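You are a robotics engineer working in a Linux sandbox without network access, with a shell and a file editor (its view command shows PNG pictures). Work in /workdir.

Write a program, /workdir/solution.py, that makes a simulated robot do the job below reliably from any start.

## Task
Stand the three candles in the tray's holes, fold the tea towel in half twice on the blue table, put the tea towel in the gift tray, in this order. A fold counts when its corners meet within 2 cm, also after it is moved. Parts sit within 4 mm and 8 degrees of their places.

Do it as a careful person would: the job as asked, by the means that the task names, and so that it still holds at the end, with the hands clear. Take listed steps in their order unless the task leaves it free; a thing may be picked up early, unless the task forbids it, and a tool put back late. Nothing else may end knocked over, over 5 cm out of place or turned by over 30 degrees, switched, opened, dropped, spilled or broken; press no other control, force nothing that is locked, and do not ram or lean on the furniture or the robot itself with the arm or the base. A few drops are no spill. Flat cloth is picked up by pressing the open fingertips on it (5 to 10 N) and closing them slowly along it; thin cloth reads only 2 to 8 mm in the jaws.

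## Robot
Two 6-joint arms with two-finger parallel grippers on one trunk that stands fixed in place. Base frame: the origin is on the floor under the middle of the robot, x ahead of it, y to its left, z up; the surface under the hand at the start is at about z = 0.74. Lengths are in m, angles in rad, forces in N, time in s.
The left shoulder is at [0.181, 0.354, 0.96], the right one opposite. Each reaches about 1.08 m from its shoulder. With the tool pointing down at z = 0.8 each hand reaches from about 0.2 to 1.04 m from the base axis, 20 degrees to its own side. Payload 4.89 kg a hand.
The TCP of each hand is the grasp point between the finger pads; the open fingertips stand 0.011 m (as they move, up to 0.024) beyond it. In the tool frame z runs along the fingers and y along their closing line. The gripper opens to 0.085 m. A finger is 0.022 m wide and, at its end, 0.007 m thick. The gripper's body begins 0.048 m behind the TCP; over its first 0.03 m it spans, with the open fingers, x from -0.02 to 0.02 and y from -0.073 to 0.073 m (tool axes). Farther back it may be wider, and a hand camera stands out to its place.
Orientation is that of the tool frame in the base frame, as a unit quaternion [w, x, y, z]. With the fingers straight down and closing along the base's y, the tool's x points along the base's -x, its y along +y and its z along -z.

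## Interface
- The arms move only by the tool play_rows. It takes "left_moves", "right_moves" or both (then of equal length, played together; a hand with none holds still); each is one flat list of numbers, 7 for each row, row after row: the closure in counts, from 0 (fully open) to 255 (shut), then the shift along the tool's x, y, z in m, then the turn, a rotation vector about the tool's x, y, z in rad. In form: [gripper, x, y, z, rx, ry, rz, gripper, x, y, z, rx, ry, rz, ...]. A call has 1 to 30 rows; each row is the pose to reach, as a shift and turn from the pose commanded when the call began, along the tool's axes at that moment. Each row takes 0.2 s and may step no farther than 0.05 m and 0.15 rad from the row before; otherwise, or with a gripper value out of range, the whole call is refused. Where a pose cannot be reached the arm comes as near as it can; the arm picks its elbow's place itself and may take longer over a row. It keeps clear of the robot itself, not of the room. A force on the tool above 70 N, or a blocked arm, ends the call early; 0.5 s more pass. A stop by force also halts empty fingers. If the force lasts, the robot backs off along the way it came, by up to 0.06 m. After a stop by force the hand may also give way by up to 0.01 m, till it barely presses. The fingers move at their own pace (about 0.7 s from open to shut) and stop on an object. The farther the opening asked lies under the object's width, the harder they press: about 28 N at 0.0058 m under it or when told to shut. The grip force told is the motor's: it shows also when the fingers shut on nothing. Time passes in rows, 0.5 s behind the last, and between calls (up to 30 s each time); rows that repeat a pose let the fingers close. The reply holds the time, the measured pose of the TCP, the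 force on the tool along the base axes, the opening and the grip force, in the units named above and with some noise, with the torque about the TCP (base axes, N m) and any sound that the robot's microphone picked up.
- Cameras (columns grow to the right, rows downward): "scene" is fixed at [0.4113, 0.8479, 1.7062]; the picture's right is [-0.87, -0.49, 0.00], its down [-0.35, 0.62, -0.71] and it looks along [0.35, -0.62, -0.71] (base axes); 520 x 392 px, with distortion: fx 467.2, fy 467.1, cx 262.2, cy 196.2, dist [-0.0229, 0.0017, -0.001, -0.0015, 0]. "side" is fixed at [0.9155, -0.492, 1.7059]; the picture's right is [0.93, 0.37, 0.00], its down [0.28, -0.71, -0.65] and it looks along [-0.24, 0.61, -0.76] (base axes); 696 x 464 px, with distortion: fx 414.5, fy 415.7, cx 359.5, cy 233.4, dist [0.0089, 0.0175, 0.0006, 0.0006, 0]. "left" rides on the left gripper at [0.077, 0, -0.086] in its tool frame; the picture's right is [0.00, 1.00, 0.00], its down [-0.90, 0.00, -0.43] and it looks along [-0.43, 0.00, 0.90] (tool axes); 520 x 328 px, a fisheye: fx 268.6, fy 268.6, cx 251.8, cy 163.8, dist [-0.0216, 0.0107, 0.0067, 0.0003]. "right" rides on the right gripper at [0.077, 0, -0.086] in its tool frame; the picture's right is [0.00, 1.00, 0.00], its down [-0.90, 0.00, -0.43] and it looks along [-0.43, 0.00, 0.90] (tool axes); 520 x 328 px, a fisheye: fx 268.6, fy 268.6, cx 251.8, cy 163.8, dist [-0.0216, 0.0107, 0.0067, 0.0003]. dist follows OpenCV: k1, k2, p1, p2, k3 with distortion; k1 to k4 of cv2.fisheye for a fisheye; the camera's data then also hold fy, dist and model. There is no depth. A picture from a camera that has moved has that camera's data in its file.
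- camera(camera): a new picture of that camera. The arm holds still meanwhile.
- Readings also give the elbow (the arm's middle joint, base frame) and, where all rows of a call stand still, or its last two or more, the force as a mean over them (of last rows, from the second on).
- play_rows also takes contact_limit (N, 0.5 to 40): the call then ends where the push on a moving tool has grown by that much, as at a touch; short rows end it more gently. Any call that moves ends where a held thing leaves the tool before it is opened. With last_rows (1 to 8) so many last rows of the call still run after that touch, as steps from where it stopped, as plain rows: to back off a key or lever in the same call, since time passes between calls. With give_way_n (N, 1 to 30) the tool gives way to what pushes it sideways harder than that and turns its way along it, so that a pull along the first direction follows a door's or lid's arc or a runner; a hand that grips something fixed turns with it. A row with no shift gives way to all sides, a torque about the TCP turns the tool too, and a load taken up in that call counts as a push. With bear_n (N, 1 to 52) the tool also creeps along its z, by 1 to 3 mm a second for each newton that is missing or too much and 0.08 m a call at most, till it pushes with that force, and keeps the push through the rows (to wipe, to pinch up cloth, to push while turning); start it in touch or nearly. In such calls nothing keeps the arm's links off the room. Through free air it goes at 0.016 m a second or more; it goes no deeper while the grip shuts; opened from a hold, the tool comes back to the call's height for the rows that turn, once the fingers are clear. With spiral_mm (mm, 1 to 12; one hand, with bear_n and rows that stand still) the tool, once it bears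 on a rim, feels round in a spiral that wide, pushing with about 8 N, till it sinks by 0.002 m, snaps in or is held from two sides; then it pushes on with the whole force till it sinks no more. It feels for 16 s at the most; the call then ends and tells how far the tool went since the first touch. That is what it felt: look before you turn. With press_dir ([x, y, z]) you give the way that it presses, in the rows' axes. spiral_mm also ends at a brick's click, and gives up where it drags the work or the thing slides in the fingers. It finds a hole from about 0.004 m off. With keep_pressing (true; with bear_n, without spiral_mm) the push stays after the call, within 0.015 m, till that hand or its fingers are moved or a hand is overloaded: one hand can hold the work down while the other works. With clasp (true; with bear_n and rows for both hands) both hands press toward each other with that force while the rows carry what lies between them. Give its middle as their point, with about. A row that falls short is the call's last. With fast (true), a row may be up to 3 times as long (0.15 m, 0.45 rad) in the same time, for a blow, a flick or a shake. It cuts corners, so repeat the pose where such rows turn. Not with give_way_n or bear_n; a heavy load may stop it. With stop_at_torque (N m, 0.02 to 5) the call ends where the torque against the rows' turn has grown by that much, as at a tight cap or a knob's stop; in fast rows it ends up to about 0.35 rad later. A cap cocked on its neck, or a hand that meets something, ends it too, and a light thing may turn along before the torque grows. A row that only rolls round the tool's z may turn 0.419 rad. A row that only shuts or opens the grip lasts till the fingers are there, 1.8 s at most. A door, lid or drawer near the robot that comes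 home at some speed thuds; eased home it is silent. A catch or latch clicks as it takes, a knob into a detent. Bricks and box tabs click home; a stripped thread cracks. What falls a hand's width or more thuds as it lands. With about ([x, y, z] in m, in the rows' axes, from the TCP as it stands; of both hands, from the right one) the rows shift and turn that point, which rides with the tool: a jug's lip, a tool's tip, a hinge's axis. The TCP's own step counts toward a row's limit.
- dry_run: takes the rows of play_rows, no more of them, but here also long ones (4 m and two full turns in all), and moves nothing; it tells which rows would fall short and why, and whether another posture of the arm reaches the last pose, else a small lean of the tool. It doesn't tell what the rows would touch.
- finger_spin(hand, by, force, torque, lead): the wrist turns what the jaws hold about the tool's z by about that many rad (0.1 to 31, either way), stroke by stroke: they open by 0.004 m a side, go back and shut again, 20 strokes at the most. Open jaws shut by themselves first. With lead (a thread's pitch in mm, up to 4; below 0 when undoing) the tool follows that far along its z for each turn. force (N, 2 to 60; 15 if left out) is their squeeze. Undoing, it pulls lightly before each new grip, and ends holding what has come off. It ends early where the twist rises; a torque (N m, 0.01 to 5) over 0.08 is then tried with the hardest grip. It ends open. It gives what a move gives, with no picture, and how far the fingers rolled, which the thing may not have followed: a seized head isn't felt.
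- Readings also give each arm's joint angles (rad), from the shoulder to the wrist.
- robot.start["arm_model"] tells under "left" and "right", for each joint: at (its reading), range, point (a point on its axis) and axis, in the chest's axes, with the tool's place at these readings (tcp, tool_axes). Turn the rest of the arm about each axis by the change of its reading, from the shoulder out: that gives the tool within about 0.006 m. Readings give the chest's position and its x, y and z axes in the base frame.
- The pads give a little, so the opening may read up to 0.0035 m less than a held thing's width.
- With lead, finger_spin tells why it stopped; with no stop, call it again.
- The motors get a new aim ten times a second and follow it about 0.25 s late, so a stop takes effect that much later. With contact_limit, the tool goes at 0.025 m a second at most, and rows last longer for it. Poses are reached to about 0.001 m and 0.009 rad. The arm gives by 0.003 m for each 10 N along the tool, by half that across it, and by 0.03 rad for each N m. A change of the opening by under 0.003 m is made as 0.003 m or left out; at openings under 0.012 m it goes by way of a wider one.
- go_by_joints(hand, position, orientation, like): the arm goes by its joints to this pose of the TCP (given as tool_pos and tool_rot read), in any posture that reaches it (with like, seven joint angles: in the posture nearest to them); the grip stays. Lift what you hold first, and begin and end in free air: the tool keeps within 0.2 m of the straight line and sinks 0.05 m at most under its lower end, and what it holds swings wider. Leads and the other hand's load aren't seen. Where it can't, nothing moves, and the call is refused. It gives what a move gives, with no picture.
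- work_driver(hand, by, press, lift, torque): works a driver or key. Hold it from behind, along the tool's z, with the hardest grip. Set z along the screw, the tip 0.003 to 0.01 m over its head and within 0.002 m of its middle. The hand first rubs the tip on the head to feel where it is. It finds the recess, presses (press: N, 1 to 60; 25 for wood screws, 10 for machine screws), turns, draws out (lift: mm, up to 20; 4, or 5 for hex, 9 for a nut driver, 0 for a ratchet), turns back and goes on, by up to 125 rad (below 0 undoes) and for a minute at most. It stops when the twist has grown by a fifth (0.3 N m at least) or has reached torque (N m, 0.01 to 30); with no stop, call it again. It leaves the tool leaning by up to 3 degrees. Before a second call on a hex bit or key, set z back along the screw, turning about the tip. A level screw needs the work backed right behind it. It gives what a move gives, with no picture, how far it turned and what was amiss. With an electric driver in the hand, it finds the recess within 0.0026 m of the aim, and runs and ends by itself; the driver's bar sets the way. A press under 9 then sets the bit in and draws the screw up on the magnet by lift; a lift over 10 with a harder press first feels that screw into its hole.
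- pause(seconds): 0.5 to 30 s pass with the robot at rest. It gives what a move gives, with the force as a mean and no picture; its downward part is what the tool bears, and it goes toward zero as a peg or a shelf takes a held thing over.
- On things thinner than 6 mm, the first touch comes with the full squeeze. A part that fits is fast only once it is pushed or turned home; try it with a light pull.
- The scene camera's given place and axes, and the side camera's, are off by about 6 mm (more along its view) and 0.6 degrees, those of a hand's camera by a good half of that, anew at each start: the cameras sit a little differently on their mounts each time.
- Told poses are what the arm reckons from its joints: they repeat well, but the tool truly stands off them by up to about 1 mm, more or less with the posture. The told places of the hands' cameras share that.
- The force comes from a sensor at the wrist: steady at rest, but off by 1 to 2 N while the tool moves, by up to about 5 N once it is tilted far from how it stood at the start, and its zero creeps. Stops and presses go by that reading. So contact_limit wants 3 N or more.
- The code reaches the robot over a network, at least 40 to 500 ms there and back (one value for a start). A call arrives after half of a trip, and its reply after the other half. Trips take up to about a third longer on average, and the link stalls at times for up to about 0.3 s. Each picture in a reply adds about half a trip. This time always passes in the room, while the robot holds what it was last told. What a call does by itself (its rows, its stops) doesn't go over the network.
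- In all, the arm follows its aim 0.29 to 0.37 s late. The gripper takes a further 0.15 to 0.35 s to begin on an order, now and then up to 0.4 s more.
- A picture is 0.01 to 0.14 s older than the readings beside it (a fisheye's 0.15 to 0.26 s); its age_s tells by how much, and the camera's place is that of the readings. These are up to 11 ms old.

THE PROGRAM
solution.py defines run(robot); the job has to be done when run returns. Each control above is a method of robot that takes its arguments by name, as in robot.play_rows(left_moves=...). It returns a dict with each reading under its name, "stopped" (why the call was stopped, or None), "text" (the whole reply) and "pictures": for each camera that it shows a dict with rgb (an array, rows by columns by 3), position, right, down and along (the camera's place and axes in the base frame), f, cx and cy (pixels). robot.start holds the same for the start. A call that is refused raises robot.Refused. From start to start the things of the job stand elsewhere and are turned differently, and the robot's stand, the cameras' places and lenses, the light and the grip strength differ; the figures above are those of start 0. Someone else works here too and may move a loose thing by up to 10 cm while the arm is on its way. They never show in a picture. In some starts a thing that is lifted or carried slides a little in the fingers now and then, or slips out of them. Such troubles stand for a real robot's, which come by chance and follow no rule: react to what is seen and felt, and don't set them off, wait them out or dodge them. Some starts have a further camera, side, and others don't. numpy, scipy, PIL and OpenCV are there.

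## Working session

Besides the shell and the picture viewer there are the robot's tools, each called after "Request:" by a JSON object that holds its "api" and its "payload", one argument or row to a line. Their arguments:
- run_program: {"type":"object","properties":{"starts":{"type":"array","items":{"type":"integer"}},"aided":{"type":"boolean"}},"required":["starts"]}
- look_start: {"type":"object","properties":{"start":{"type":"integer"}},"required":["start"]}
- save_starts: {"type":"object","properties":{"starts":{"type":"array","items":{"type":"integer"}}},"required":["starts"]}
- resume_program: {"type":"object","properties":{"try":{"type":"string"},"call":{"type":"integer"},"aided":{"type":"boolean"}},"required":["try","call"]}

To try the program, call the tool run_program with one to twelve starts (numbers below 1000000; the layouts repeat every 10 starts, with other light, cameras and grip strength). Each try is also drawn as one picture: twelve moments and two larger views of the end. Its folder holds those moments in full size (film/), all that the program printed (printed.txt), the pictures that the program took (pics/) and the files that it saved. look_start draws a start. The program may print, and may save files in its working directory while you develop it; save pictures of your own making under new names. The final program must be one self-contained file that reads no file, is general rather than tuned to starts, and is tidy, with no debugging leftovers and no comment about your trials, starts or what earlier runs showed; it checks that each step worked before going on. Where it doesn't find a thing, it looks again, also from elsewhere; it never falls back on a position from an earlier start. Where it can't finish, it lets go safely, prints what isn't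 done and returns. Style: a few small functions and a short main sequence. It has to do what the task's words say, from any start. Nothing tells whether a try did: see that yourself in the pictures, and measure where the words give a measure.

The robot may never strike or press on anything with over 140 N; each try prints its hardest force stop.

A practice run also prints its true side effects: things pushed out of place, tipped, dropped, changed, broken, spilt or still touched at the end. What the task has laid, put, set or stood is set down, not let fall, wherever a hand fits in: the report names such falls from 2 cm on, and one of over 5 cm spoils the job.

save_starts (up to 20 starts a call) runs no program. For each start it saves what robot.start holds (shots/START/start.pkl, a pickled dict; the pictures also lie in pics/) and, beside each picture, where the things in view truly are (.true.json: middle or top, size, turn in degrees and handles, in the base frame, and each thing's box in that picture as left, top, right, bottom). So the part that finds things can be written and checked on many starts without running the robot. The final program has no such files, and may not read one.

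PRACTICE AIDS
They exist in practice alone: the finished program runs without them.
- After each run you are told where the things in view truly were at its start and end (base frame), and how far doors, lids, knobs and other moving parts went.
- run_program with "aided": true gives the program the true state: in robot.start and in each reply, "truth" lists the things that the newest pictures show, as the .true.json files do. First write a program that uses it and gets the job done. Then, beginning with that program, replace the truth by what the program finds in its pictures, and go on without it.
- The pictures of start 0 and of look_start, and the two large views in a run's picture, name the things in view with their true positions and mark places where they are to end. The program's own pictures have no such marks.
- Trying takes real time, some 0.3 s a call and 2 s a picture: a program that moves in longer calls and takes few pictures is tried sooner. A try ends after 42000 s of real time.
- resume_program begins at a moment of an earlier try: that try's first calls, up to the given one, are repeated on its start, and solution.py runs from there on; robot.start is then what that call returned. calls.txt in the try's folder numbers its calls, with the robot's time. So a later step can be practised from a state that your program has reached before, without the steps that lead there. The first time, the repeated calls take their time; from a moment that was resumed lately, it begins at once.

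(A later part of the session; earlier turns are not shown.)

View /workdir/runs/022_start76/film.png

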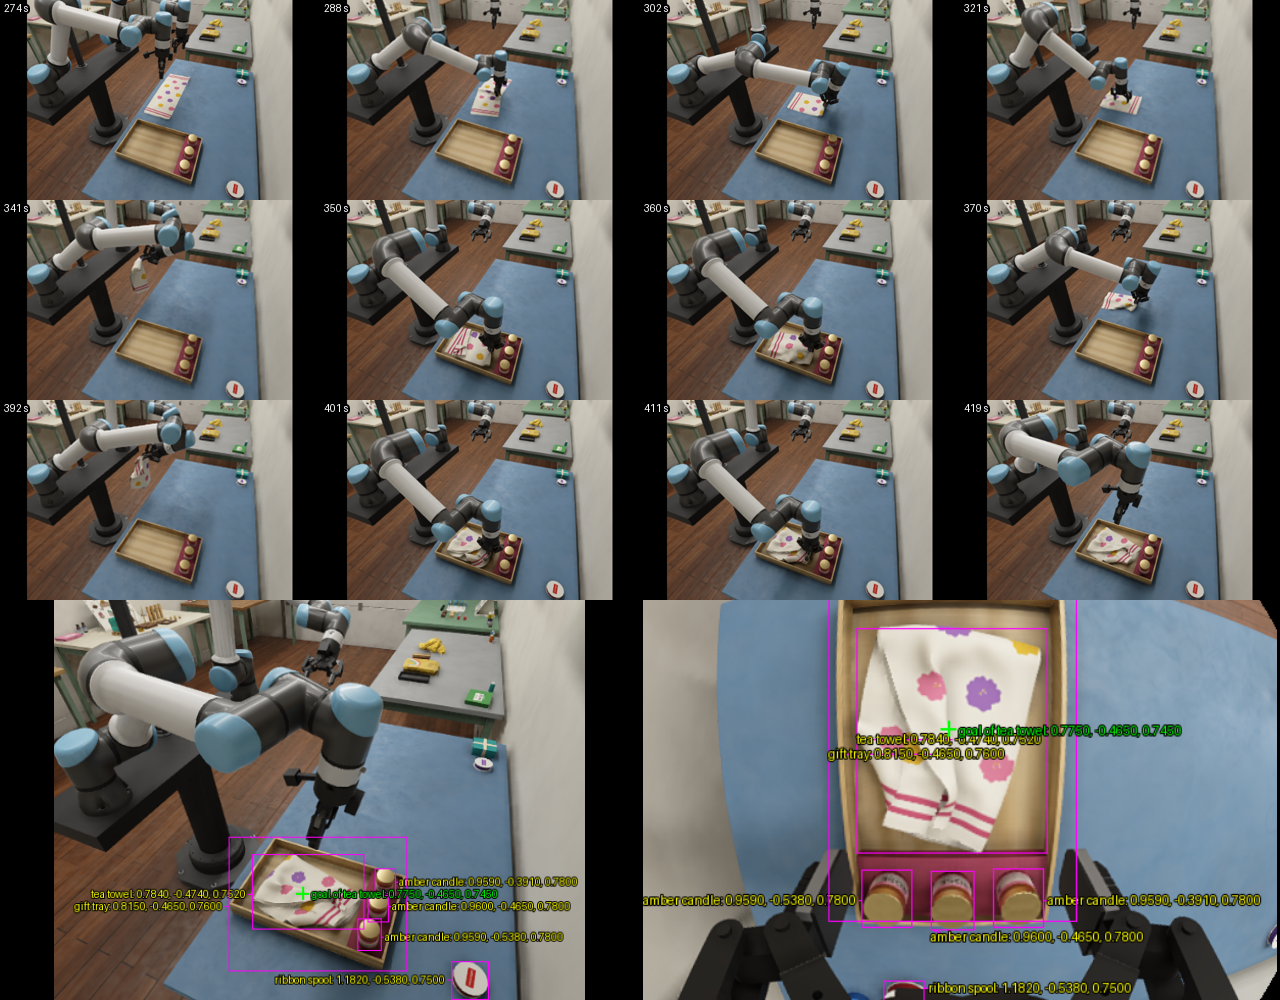

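View /workdir/pics/m.png

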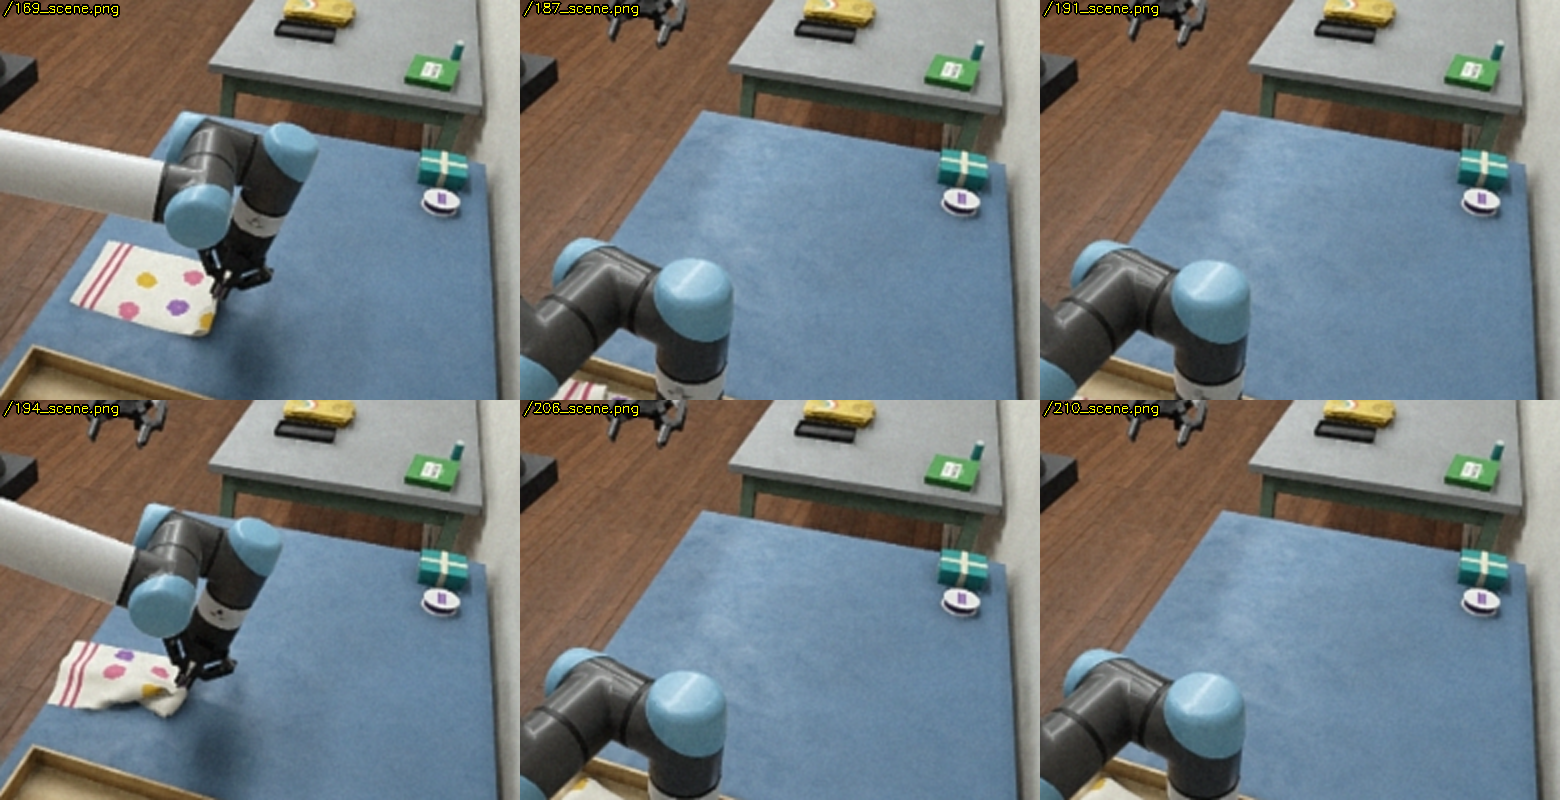

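```bash
cd /workdir; ls; ls src; wc -l src/*.py; cat build.sh
```

```text
brief.py
build.sh
dev.py
dev2.py
devhead.py
exp.py
exp_013.py
exp_017.py
exp_m.py
exp_probe.py
exp_r1.py
exp_r2.py
exp_r3.py
exp_r4.py
exp_r5.py
exp_r6.py
fold2.py
kin_check.py
lg.sh
mkscenes.py
mock.py
mock2.py
mock3.py
mont.py
pics
rig.py
runs
scenes.py
shots
sim
solution.py
src
src_011
src_013
src_017
stages.py
start0
t1.py
t10.py
t11.py
t12.py
t13.py
t14.py
t15.py
t16.py
t17.py
t18.py
t19.py
t2.py
t20.py
t21.py
t22.py
t23.py
t24.py
t25.py
t26.py
t27.py
t28.py
t29.py
t3.py
t30.py
t31.py
t4.py
t5.py
t6.py
t7.py
t8.py
t9.py
candles.py
core.py
fold1.py
fold2.py
scene.py
towel.py
towelsee.py
view.py
  334 src/candles.py
  235 src/core.py
   65 src/fold1.py
  153 src/fold2.py
  180 src/scene.py
  269 src/towel.py
  133 src/towelsee.py
  112 src/view.py
 1481 total
#!/bin/bash
cd /workdir; cat src/core.py src/view.py src/scene.py src/candles.py src/towelsee.py src/towel.py src/fold1.py src/fold2.py "$@" > solution.py; python3 -c "import runpy; runpy.run_path('solution.py')"
```

```bash
cd /workdir; cat src/core.py src/view.py src/scene.py
```

```text
import time, pickle
import contextlib
import itertools
import re

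import cv2
import numpy as np
from scipy import ndimage, optimize, spatial
from scipy.spatial.transform import Rotation
np.set_printoptions(precision=4, suppress=True)

HANDS = ("left", "right")
OTHER = {"left": "right", "right": "left"}
SIDE = {"left": 1, "right": -1}
TABLE_Z = 0.74
JAW_SPAN = 0.085
CAMERA_MOUNT = np.array([0.077, 0.0, -0.086])
WRIST_OFFSET = 0.134  # from the plane in which the arm bends, towards the other arm


def unit(v):
    return np.asarray(v, float) / np.linalg.norm(v)


def wrap(angle, period=2 * np.pi):
    return (angle + period / 2) % period - period / 2


def heading(v):
    return np.arctan2(v[1], v[0])


def towards(angle):
    return np.array([np.cos(angle), np.sin(angle)])


def across(v):
    return np.array([-v[1], v[0]])


def pose_at(place, yaw, tilt=0.0, roll=0.0):
    """The fingers close at right angles to the direction yaw; they lean towards it by tilt and to its left by roll."""
    return np.array([*place, yaw, tilt, roll])


def axes(pose):
    return Rotation.from_euler("ZXY", [pose[3], pose[5], np.pi - pose[4]]).as_matrix()


def arm_base(hand):
    return np.array([0.06, 0.42 * SIDE[hand], 0.96])


def bearing(hand, xy):
    return heading(np.asarray(xy)[:2] - arm_base(hand)[:2])


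def distance_to(hand, xy):
    return np.linalg.norm(np.asarray(xy)[..., :2] - arm_base(hand)[:2], axis=-1)


def near_bearing(hand, xy, yaw, period=2 * np.pi):
    """The same direction (or line, with a period of pi) as yaw, with the wrist turned least."""
    return bearing(hand, xy) + wrap(yaw - bearing(hand, xy), period)


def swing(hand, xy):
    """The direction in which the arm stretches when its wrist is above xy."""
    x, y = np.moveaxis(xy[..., :2] - arm_base(hand)[:2], -1, 0)
    return np.arctan2(y, x) + SIDE[hand] * np.arcsin(np.minimum(WRIST_OFFSET / np.hypot(x, y), 1))


def spare_reach(hand, pose):
    """How far the arm is from being stretched out or doubled up; negative where it can't take the pose."""
    tool = axes(pose)
    wrist = pose[:3] - 0.242 * tool[:, 2]
    normal = np.append(across(towards(swing(hand, wrist))), 0)
    link = np.cross(tool[:, 2], normal)
    roll = np.arctan2(normal @ tool[:, 0], normal @ tool[:, 1])
    if abs(roll) > 2.95 or np.linalg.norm(link) < 0.3:
        return -1.0
    forearm_end = wrist - 0.1 * unit(link) - arm_base(hand)
    return min(0.817 - np.sqrt(max(forearm_end @ forearm_end - WRIST_OFFSET ** 2, 0)), distance_to(hand, wrist) - 0.25)


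def arm_gap(places):
    """How far the arms keep apart, seen from above, with the hands at these places; negative where they cross."""
    gaps = []
    for hand in HANDS:
        x, y = np.moveaxis(places[OTHER[hand]][..., :2] - places[hand][..., :2], -1, 0)
        cos, sin = towards(swing(hand, places[hand]))
        gaps.append(np.where(x * cos + y * sin > 0, np.hypot(x, y), SIDE[hand] * (x * sin - y * cos)))
    return np.minimum(*gaps)


def within_reach(hand, pose, spare=0.008):
    """This pose, drawn in towards the shoulder as far as the arm's reach needs."""
    inwards = np.r_[-towards(bearing(hand, pose)), 0, 0, 0, 0]
    nearer = (pose + shift * inwards for shift in np.arange(0, 0.3, 0.004))
    return next((near for near in nearer if spare_reach(hand, near) > spare), pose)


def rest_pose(hand, direction=0.0):
    """Out of the other arm's way: in this direction from the hand's own shoulder, or straight ahead of it."""
    direction = SIDE[hand] * max(SIDE[hand] * direction, 0.1)
    return pose_at((*(arm_base(hand)[:2] + 0.5 * towards(direction)), TABLE_Z + 0.3), direction)


class Stuck(Exception):
    """An empty hand didn't get to where it was sent."""


def in_rows(paths, speed):
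    """Cuts the hands' paths, which have equally many poses, into steps that a row can take."""
    steps = np.abs(np.diff(list(paths.values()), axis=1))
    cost = np.maximum(np.linalg.norm(steps[..., :3], axis=2) / (0.2 * speed), np.linalg.norm(steps[..., 3:], axis=2) / 0.145)
    counts = np.maximum(np.ceil(cost.max(axis=0) - 1e-6), 1).astype(int)
    return {hand: np.vstack([path[0], *(np.linspace(a, b, n + 1)[1:] for a, b, n in zip(path, path[1:], counts))])
            for hand, path in paths.items()}


class Arms:
    """Moves the hands along straight lines and keeps the newest readings."""

    def __init__(self, robot):
        self.robot, self.readings = robot, robot.start
        self.aim = {hand: self.pose(hand) for hand in HANDS}
        self.jaws = {hand: (0.0 if self.readings[hand + "_grip_force"] > 8 else min(self.width(hand), JAW_SPAN)) for hand in HANDS}
        self.commanded = {hand: self.frame(hand) for hand in HANDS}
        self.t0 = time.time()
        self.truth = robot.start.get("truth")
        self.calls = 0
        self.tag = ""
        self.rest = {hand: rest_pose(hand) for hand in HANDS}
        self.mount = {}

    def frame(self, hand):
        w, x, y, z = self.readings[hand + "_tool_rot"]
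        return np.array(self.readings[hand + "_tool_pos"]), Rotation.from_quat([x, y, z, w]).as_matrix()

    def pose(self, hand):
        place, tool = self.frame(hand)
        yaw, roll, pitch = Rotation.from_matrix(tool).as_euler("ZXY")
        return pose_at(place, near_bearing(hand, place, yaw), wrap(np.pi - pitch), roll)

    def width(self, hand):
        return self.readings[hand + "_grip_width"]

    def force(self, hand):
        return np.array(self.readings.get(hand + "_mean force", self.readings[hand + "_wrist_force"]))

    def play(self, rows, **options):
        """rows: for each hand a list of (pose, opening). Returns why the call stopped, if it did."""
        moves = {}
        for hand, steps in rows.items():
            place, tool = self.commanded[hand]
            moves[hand + "_moves"] = [
                float(number) for pose, opening in steps
                for number in (round(255 * (1 - opening / JAW_SPAN)), *(tool.T @ (pose[:3] - place)),
                               *Rotation.from_matrix(tool.T @ axes(pose)).as_rotvec())]
        self.readings = self.robot.play_rows(**moves, **options)
        self.calls += 1
        for hand, steps in rows.items():
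            self.aim[hand], self.jaws[hand] = steps[-1]
            self.commanded[hand] = self.aim[hand][:3], axes(self.aim[hand])
            place, tool = self.frame(hand)
            off = np.linalg.norm(place - self.aim[hand][:3])
            if off > 0.0012 or np.abs(tool - self.commanded[hand][1]).max() > 0.008:
                self.aim[hand], self.commanded[hand] = self.pose(hand), (place, tool)
            if not options and (off > 0.012 or self.readings["stopped"]):  # dev
                self.log(f"SHORT {off:.3f} " + self.text()[:400], hand)  # dev
        return self.readings["stopped"]

    def move(self, paths, speed=0.24, jaws=None, cloth=False, **options):
        """Takes each hand through its poses, all in step; jaws: openings to take on the way.
        With cloth, it goes on where the robot stops for a lost load: one layer reads like none."""
        legs = max(map(len, paths.values()))
        paths = in_rows({hand: [self.aim[hand], *path] + [path[-1]] * (legs - len(path)) for hand, path in paths.items()}, speed)
        paths = in_rows({hand: [path[0], *(within_reach(hand, pose, 0) for pose in path[1:])] for hand, path in paths.items()}, speed)
        opening = {**self.jaws, **(jaws or {})}
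        rows = {hand: [(pose, opening[hand]) for pose in path[1:]] for hand, path in paths.items()}
        for first in range(0, max(map(len, rows.values())), 30):
            stopped = self.play({hand: steps[first:first + 30] for hand, steps in rows.items()}, **options)
            if stopped and cloth and "left the tool" in stopped:
                done = first + int(re.search(r"row (\d+)", self.readings["text"])[1])
                rest = {hand: [pose for pose, _ in steps[min(done, len(steps) - 1):]] for hand, steps in rows.items()}
                return self.move(rest, speed, jaws, cloth, **options)
            if stopped:
                return stopped
        return None

    def grip(self, openings, rows=1, **options):
        """Brings the jaws to these openings in so many rows."""
        return self.play({hand: [(self.aim[hand], w) for w in np.linspace(self.jaws[hand], opening, rows + 1)[1:]]
                          for hand, opening in openings.items()}, **options)

    def look(self, hand):
        """A new view from this hand's camera; the first one also finds how the camera sits on its mount."""
        reply = self.robot.camera(camera=hand)
        picture, (place, tool) = reply["pictures"][hand], self.frame(hand)
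        if hand not in self.mount and self.width(hand) > 0.08:
            error, clarity = mount_error(View(picture), place, tool, self.width(hand))
            if clarity > 0.5:
                self.mount[hand] = error
        view = View(picture, tool @ self.mount.get(hand, np.zeros(3)))
        view.hide_fingers(place, tool, self.width(hand))
        self.calls += 1  # dev
        self.truth = reply.get("truth") or self.truth  # dev
        ok, png = cv2.imencode(".png", picture["rgb"])  # dev
        with open("views.pkl", "ab") as f:  # dev
            pickle.dump(dict(call=self.calls, hand=hand, pic={**picture, "rgb": png}, shift=view.position - picture["position"], truth=reply.get("truth"), poses={h: self.pose(h) for h in HANDS}, widths={h: self.width(h) for h in HANDS}, tag=self.tag), f)  # dev
        return view

    def text(self):
        return " | ".join(l for l in self.readings["text"].split("\n") if not l.startswith(("left", "right", "chest", "clock")))

    def thing(self, name):
        return [x for x in self.truth if x["name"] == name]

    def log(self, msg="", *hands):
        l = self.readings
        with open("log.txt", "a") as f:
            print(f"#{self.calls} [{time.time()-self.t0:.0f}s clk {l['clock']:.1f}] {msg}", *(f"{h[0]}:{np.round(self.pose(h),3)} w={l[h+'_grip_width']:.4f} F={np.round(self.force(h),1)}" for h in hands), file=f)


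def view_pose(hand, target, distance, yaw=None, slant=0.2, offset=0.2):
    """The steepest reachable pose whose camera has the target in the clear part of its picture."""
    yaw = bearing(hand, target) if yaw is None else yaw
    for slant in np.arange(slant, 1.2, 0.05):
        pose = pose_at(target, yaw, slant - offset)
        sight = np.array([*(np.sin(slant) * towards(yaw)), -np.cos(slant)])
        pose[:3] = target - distance * sight - axes(pose) @ CAMERA_MOUNT
        if spare_reach(hand, pose) > 0.02:
            return pose
    return None


class View:
    """A picture with its camera's geometry."""

    def __init__(self, picture, shift=(0, 0, 0)):
        self.rgb = np.asarray(picture["rgb"], np.float32)
        self.lens = picture
        self.axes = np.array([picture["right"], picture["down"], picture["along"]], float)
        self.position = np.array(picture["position"], float) + shift
        self.clear = np.ones(self.rgb.shape[:2], np.float32)

    def hide_fingers(self, place, tool, width):
        """Marks the pixels that the hand's own fingers cover, and those outside the lens's circle."""
        pad, tip = width / 2, 0.026 - 1.8 * width ** 2
        finger = np.array([[x * half, y, z] for x in (-1, 1) for half, y, z in (
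            (0.013, pad - 0.002, tip), (0.013, pad + 0.01, tip), (0.02, pad + 0.04, tip - 0.035),
            (0.02, pad - 0.002, -0.045), (0.02, pad + 0.06, -0.06))])
        for side in (1, -1):
            outline = cv2.convexHull(np.int32(self.pixels(place + finger * [1, side, 1] @ tool.T)))
            cv2.fillConvexPoly(self.clear, outline, 0)
        rows, columns = np.indices(self.clear.shape)
        self.clear[(np.hypot(columns - self.lens["cx"], rows - self.lens["cy"]) > 1.05 * self.lens["f"])
                   | (rows > 0.9 * len(rows))] = 0

    def pixels(self, points):
        """Where points of the base frame appear: (column, row)."""
        lens = self.lens
        x, y, z = np.moveaxis((np.asarray(points, float) - self.position) @ self.axes.T, -1, 0)
        off_axis = np.hypot(x, y) + 1e-12
        angle = np.arctan2(off_axis, z)
        k = list(lens.get("dist", [0] * 5))
        if lens.get("model") == "fisheye":
            offset = angle * np.polyval([k[3], k[2], k[1], k[0], 1], angle ** 2)
        else:
            offset = np.tan(np.minimum(angle, 1.2))
            offset = offset * np.polyval([k[4], k[1], k[0], 1], offset ** 2)
        return np.stack([lens["cx"] - 0.5 + lens["f"] * offset * x / off_axis,
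                         lens["cy"] - 0.5 + lens.get("fy", lens["f"]) * offset * y / off_axis], -1)

    def sample(self, image, points, outside=0):
        """The image's values at the places where these points appear."""
        spots = self.pixels(points).astype(np.float32)
        values = cv2.remap(image, spots.reshape(-1, spots.shape[-2], 2), None, cv2.INTER_LINEAR,
                           borderValue=(outside,) * 4)
        return values.reshape(spots.shape[:-1] + image.shape[2:])

    def excess(self, more, less):
        """By what share one colour channel exceeds another, at each pixel."""
        a, b = self.rgb[..., "rgb".index(more)], self.rgb[..., "rgb".index(less)]
        return (a - b) / (a + b + 8)

    def blue(self):
        """From 0 to 1: how much each pixel looks like the table top."""
        return np.clip(np.minimum(self.excess("b", "r") / 0.14, self.excess("g", "r") / 0.08), 0, 1)

    def pink(self):
        """From 0 to 1: how much each pixel looks like the tray's insert or the towel's stripes."""
        return np.clip(np.minimum(self.excess("r", "g") / 0.3, self.excess("b", "g") / 0.08 + 0.3), 0, 1)

    def amber(self):
        """From 0 to 1: how much each pixel looks like the candles' glass."""
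        return np.clip(np.minimum((self.excess("r", "g") - 0.15) / 0.06, (self.excess("g", "b") - 0.01) / 0.08), 0, 1)


def at_height(xy, z):
    xy = np.asarray(xy, float)
    return np.concatenate([xy, np.full(xy.shape[:-1] + (1,), z)], -1)


def best_shift(score, dimensions, span, steps=9):
    """The shift within +-span with the highest score (which takes many shifts at once), and that score."""
    grid = np.stack(np.meshgrid(*[np.linspace(-1, 1, steps)] * dimensions), -1).reshape(-1, dimensions)
    shift = np.zeros(dimensions)
    while span > 0.0002:
        scores = score(shift + span * grid)
        shift, span = shift + span * grid[scores.argmax()], span * 2.5 / (steps - 1)
    return shift, scores.max()


def mount_error(view, place, tool, width):
    """How far the hand's camera sits from its told place (tool axes), from the outline of the open fingers."""
    def outline(grow):
        side, tip, pad = 0.011 + grow, 0.011 + grow, width / 2 - grow
        corners = np.array([[-side, pad, -0.012], [-side, pad, tip], [side, pad, tip],
                            [side, pad + 0.007 + 2 * grow, tip], [side, pad + 0.007 + 2 * grow, 0.002]])
        finger = np.vstack([np.linspace(a, b, 14)[2:-2] for a, b in zip(corners, corners[1:])])
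        return place + np.vstack([finger, finger * [1, -1, 1]]) @ tool.T

    shade = np.log(cv2.GaussianBlur(view.rgb[..., 2], (0, 0), 0.8) + 40)

    def contrast(shifts):
        moved = (shifts @ tool.T)[:, None]
        step = view.sample(shade, outline(0.0006) - moved) - view.sample(shade, outline(-0.0006) - moved)
        return np.tanh(step / 0.4).mean(axis=1)

    return best_shift(contrast, 3, 0.01, 21)


def circle(radius, count=48):
    return radius * towards(np.linspace(0, 2 * np.pi, count, endpoint=False)).T


def fit_disc(view, around, guess, radius, z, span=0.012):
    """The middle of a level disc that shows as a gap in the image `around`, and how clear its rim is."""
    def contrast(shifts):
        middles = (guess + shifts)[:, None]
        outer, inner = (view.sample(around, at_height(middles + circle(radius + d), z)) for d in (0.002, -0.002))
        return (outer - inner).mean(axis=1)

    shift, clarity = best_shift(contrast, 2, span, 13)
    return guess + shift, clarity


CANDLE_RADIUS, CANDLE_HEIGHT = 0.022, 0.071
TRAY_FLOOR, INSERT_TOP, TRAY_RIM = TABLE_Z + 0.005, TABLE_Z + 0.025, TABLE_Z + 0.04
HOLE_RADIUS, HOLE_PITCH = 0.023, 0.074


class Frame:
    """Plane coordinates: v runs along `deep`, and u to the left of it."""

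    def __init__(self, origin, deep):
        self.origin, self.deep, self.left = np.array(origin, float), unit(deep), across(unit(deep))
        self.yaw = heading(deep)

    def at(self, u, v):
        return self.origin + np.multiply.outer(u, self.left) + np.multiply.outer(v, self.deep)

    def uv(self, xy):
        return (np.asarray(xy)[..., :2] - self.origin) @ np.array([self.left, self.deep]).T

    def grid(self, u_range, v_range, step):
        return self.at(*np.meshgrid(np.arange(*u_range, step), np.arange(*v_range, step)))


def disc(radius):
    """A round kernel with this radius in pixels."""
    size = 2 * int(round(radius)) + 1
    return cv2.getStructuringElement(cv2.MORPH_ELLIPSE, (size, size))


def opened(mask, radius):
    return cv2.morphologyEx(mask.astype(np.uint8), cv2.MORPH_OPEN, disc(radius)) > 0


def closed(mask, radius):
    return cv2.morphologyEx(mask.astype(np.uint8), cv2.MORPH_CLOSE, disc(radius)) > 0


def largest(mask):
    labels, count = ndimage.label(mask)
    return labels == 1 + np.bincount(labels.ravel(), minlength=2)[1:].argmax()


def bounding_box(points):
    """Middle, direction of the long side, length and width of the smallest rectangle round these points."""
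    corners = cv2.boxPoints(cv2.minAreaRect(np.float32(points))).astype(float)
    short, long = sorted((corners[1] - corners[0], corners[2] - corners[1]), key=np.linalg.norm)
    return corners.mean(axis=0), unit(long + 1e-9), np.linalg.norm(long), np.linalg.norm(short)


def table_points(views):
    """The places in the table's plane that show the blue top."""
    grid = Frame((0, 0), (1, 0)).grid((-1.6, 1.6), (-0.6, 1.6), 0.005)
    blue = np.max([view.sample(view.blue(), at_height(grid, TABLE_Z)) for view in views], axis=0)
    return grid[largest(opened(blue > 0.5, 3))]


def find_table(views):
    """A frame at the middle of the table's near edge, or None."""
    points = table_points(views)
    if len(points) < 8000:
        return None
    middle, lengthwise, length, depth = bounding_box(points)
    deep = across(lengthwise) * np.sign(across(lengthwise) @ middle)
    table = Frame(middle - deep * depth / 2, deep)
    table.length, table.depth = length, depth
    return table


def table_grid(table, step, margin=0.0):
    return table.grid((-table.length / 2 + margin, table.length / 2 - margin), (margin, table.depth - margin), step)


def find_tray(view, table):
    """A frame at the middle hole of the insert, with the open part of the tray towards -v; or None."""
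    grid = table_grid(table, 0.002)
    pink = opened(view.sample(view.pink(), at_height(grid, INSERT_TOP)) > 0.6, 2)
    insert = largest(closed(pink, 8)) & pink
    if insert.sum() < 1200:
        return None
    middle, row, length, width = bounding_box(grid[insert])
    if not (0.2 < length < 0.26 and 0.055 < width < 0.13):
        return None
    sides = [Frame(middle, sign * across(row)) for sign in (1, -1)]
    wood = view.excess("g", "b")
    return max(sides, key=lambda tray: view.sample(wood, at_height(tray.grid((-0.08, 0.08), (-0.12, -0.07), 0.01),
                                                                   TRAY_FLOOR)).mean())


def in_tray(tray, xy, margin=0.0):
    u, v = np.moveaxis(tray.uv(xy), -1, 0)
    return (np.abs(u) < 0.118 + margin) & (v < 0.046 + margin) & (v > -0.334 - margin)


def on_tray_floor(tray, xy, margin=0.0):
    u, v = np.moveaxis(tray.uv(xy), -1, 0)
    return (np.abs(u) < 0.11 - margin) & (v < -0.046 - margin) & (v > margin - 0.328)


def tray_in_place(view, tray):
    """Whether the insert's front edge shows where it was, from end to end."""
    def pinkness(v, outside):
        return view.sample(view.pink(), at_height(tray.at(np.linspace(-0.102, 0.102, 30), v), INSERT_TOP), outside)

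    view.dev = np.sort(pinkness(-0.031, 1))[1], np.sort(pinkness(-0.06, 0))[-2]  # dev
    return np.sum(pinkness(-0.031, 1) < 0.4) < 2 and np.sum(pinkness(-0.06, 0) > 0.6) < 2


def lid_surround(view):
    """An image that is low on the candles' gold lids and high on the table."""
    return -np.clip(view.excess("r", "b"), -0.15, 0.15) / 0.3


def is_lid(view, middle, z):
    """Whether an even gold disc shows here."""
    lid = at_height(middle + np.vstack([circle(0.006), circle(0.012), circle(0.017)]), z)
    red, yellow = (view.sample(view.excess(*pair), lid) for pair in ("rg", "gb"))
    return np.mean((np.abs(red - 0.055) < 0.07) & (yellow > 0) & (yellow < 0.42)) > 0.85 and np.mean(yellow > 0.07) > 0.3


def find_candles(view, table, tray):
    """The candles that stand on the table, clearest first."""
    step, top = 0.002, TABLE_Z + CANDLE_HEIGHT
    grid = table.grid((-table.length / 2, table.length / 2), (-0.02, table.depth - 0.12), step)
    surround, blue = lid_surround(view), view.blue()
    radii = np.hypot(*np.mgrid[-14:15, -14:15]) * step
    inner, outer = (np.abs(radii - CANDLE_RADIUS - d) < 0.0015 for d in (-0.003, 0.003))
    rim = cv2.filter2D(view.sample(surround, at_height(grid, top)), -1, outer / outer.sum() - inner / inner.sum())
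    peaks = (rim == ndimage.maximum_filter(rim, 31)) & (rim > 0.3) & ~in_tray(tray, grid, 0.01)
    candles = []
    for spot in grid[peaks][np.argsort(-rim[peaks])]:
        middle, _ = fit_disc(view, surround, spot, CANDLE_RADIUS - 0.001, top, 0.004)
        beside = view.sample(blue, at_height(middle + circle(0.031), top)) > 0.5
        if is_lid(view, middle, top) and (beside & np.roll(beside, len(beside) // 2)).mean() > 0.06:
            candles.append(middle)
    return candles


def find_fallen(view, table, tray):
    """The likeliest candle that lies on its side: how like one it is, its middle and the way to its foot; or None."""
    grid = table_grid(table, 0.003, 0.012)
    amber, blue = view.amber() * view.clear, view.blue()
    glass = opened(view.sample(amber, at_height(grid, TABLE_Z + 1.6 * CANDLE_RADIUS)) > 0.5, 1)
    pale = np.clip(1 - np.abs(view.excess("r", "b")) / 0.2, 0, 1) * (1 - blue) * view.clear
    labels, count = ndimage.label(glass)
    fits = []
    for index in np.argsort(-np.bincount(labels.ravel())[1:])[:4] + 1:
        spot = grid[labels == index].mean(axis=0)
        z = (TRAY_FLOOR if in_tray(tray, spot) else TABLE_Z) + CANDLE_RADIUS

        def likeness(shifts):
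            """shifts: x, y and a hundredth of the foot's direction."""
            foot = towards(100 * shifts[:, 2] + turn).T[:, None]
            middle = (spot + shifts[:, :2])[:, None] + offset * foot

            def band(image, lengthwise, sideways, lift):
                a, b = (np.ravel(values)[:, None] for values in np.meshgrid(lengthwise, sideways))
                points = at_height(middle + a * foot + b * foot[..., ::-1] * [-1, 1], z + lift)
                return view.sample(image, points).mean(axis=1)

            top, whole = ([-0.012, -0.004, 0.004, 0.012], 0.018), np.linspace(-0.028, 0.028, 6)
            return (band(amber, [0.019, 0.025, 0.031], *top) + band(pale, [-0.008, 0, 0.008], *top)
                    + 0.5 * (band(amber, [-0.021], *top) - band(amber, [-0.032], *top))
                    + band(blue, whole, [-0.026, 0.026], 0) - band(blue, whole, [-0.018, 0.018], 0)
                    + 0.5 * (band(blue, [-0.04, 0.04], *top) - band(blue, [-0.032, 0.032], *top)))

        offset = -0.025
        for turn in np.arange(0, 2 * np.pi, 0.6):
            shift, score = best_shift(likeness, 3, 0.008, 7)
            foot = towards(100 * shift[2] + turn)
            fits.append((score, spot + shift[:2] + offset * foot, foot))
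    return max(fits, key=lambda fit: fit[0], default=None)


def held_lid_height(view, pose):
    """How high the lid of the candle between the fingers is, from where its far rim shows."""
    heights = pose[2] + np.arange(-0.02, 0.03, 0.001)
    rim = pose[:2] + CANDLE_RADIUS * towards(pose[3])
    gold = view.sample(view.excess("g", "b"), np.column_stack([np.tile(rim, (len(heights), 1)), heights]))
    return heights[np.cumsum(np.sign(gold - 0.09)).argmax()]
```

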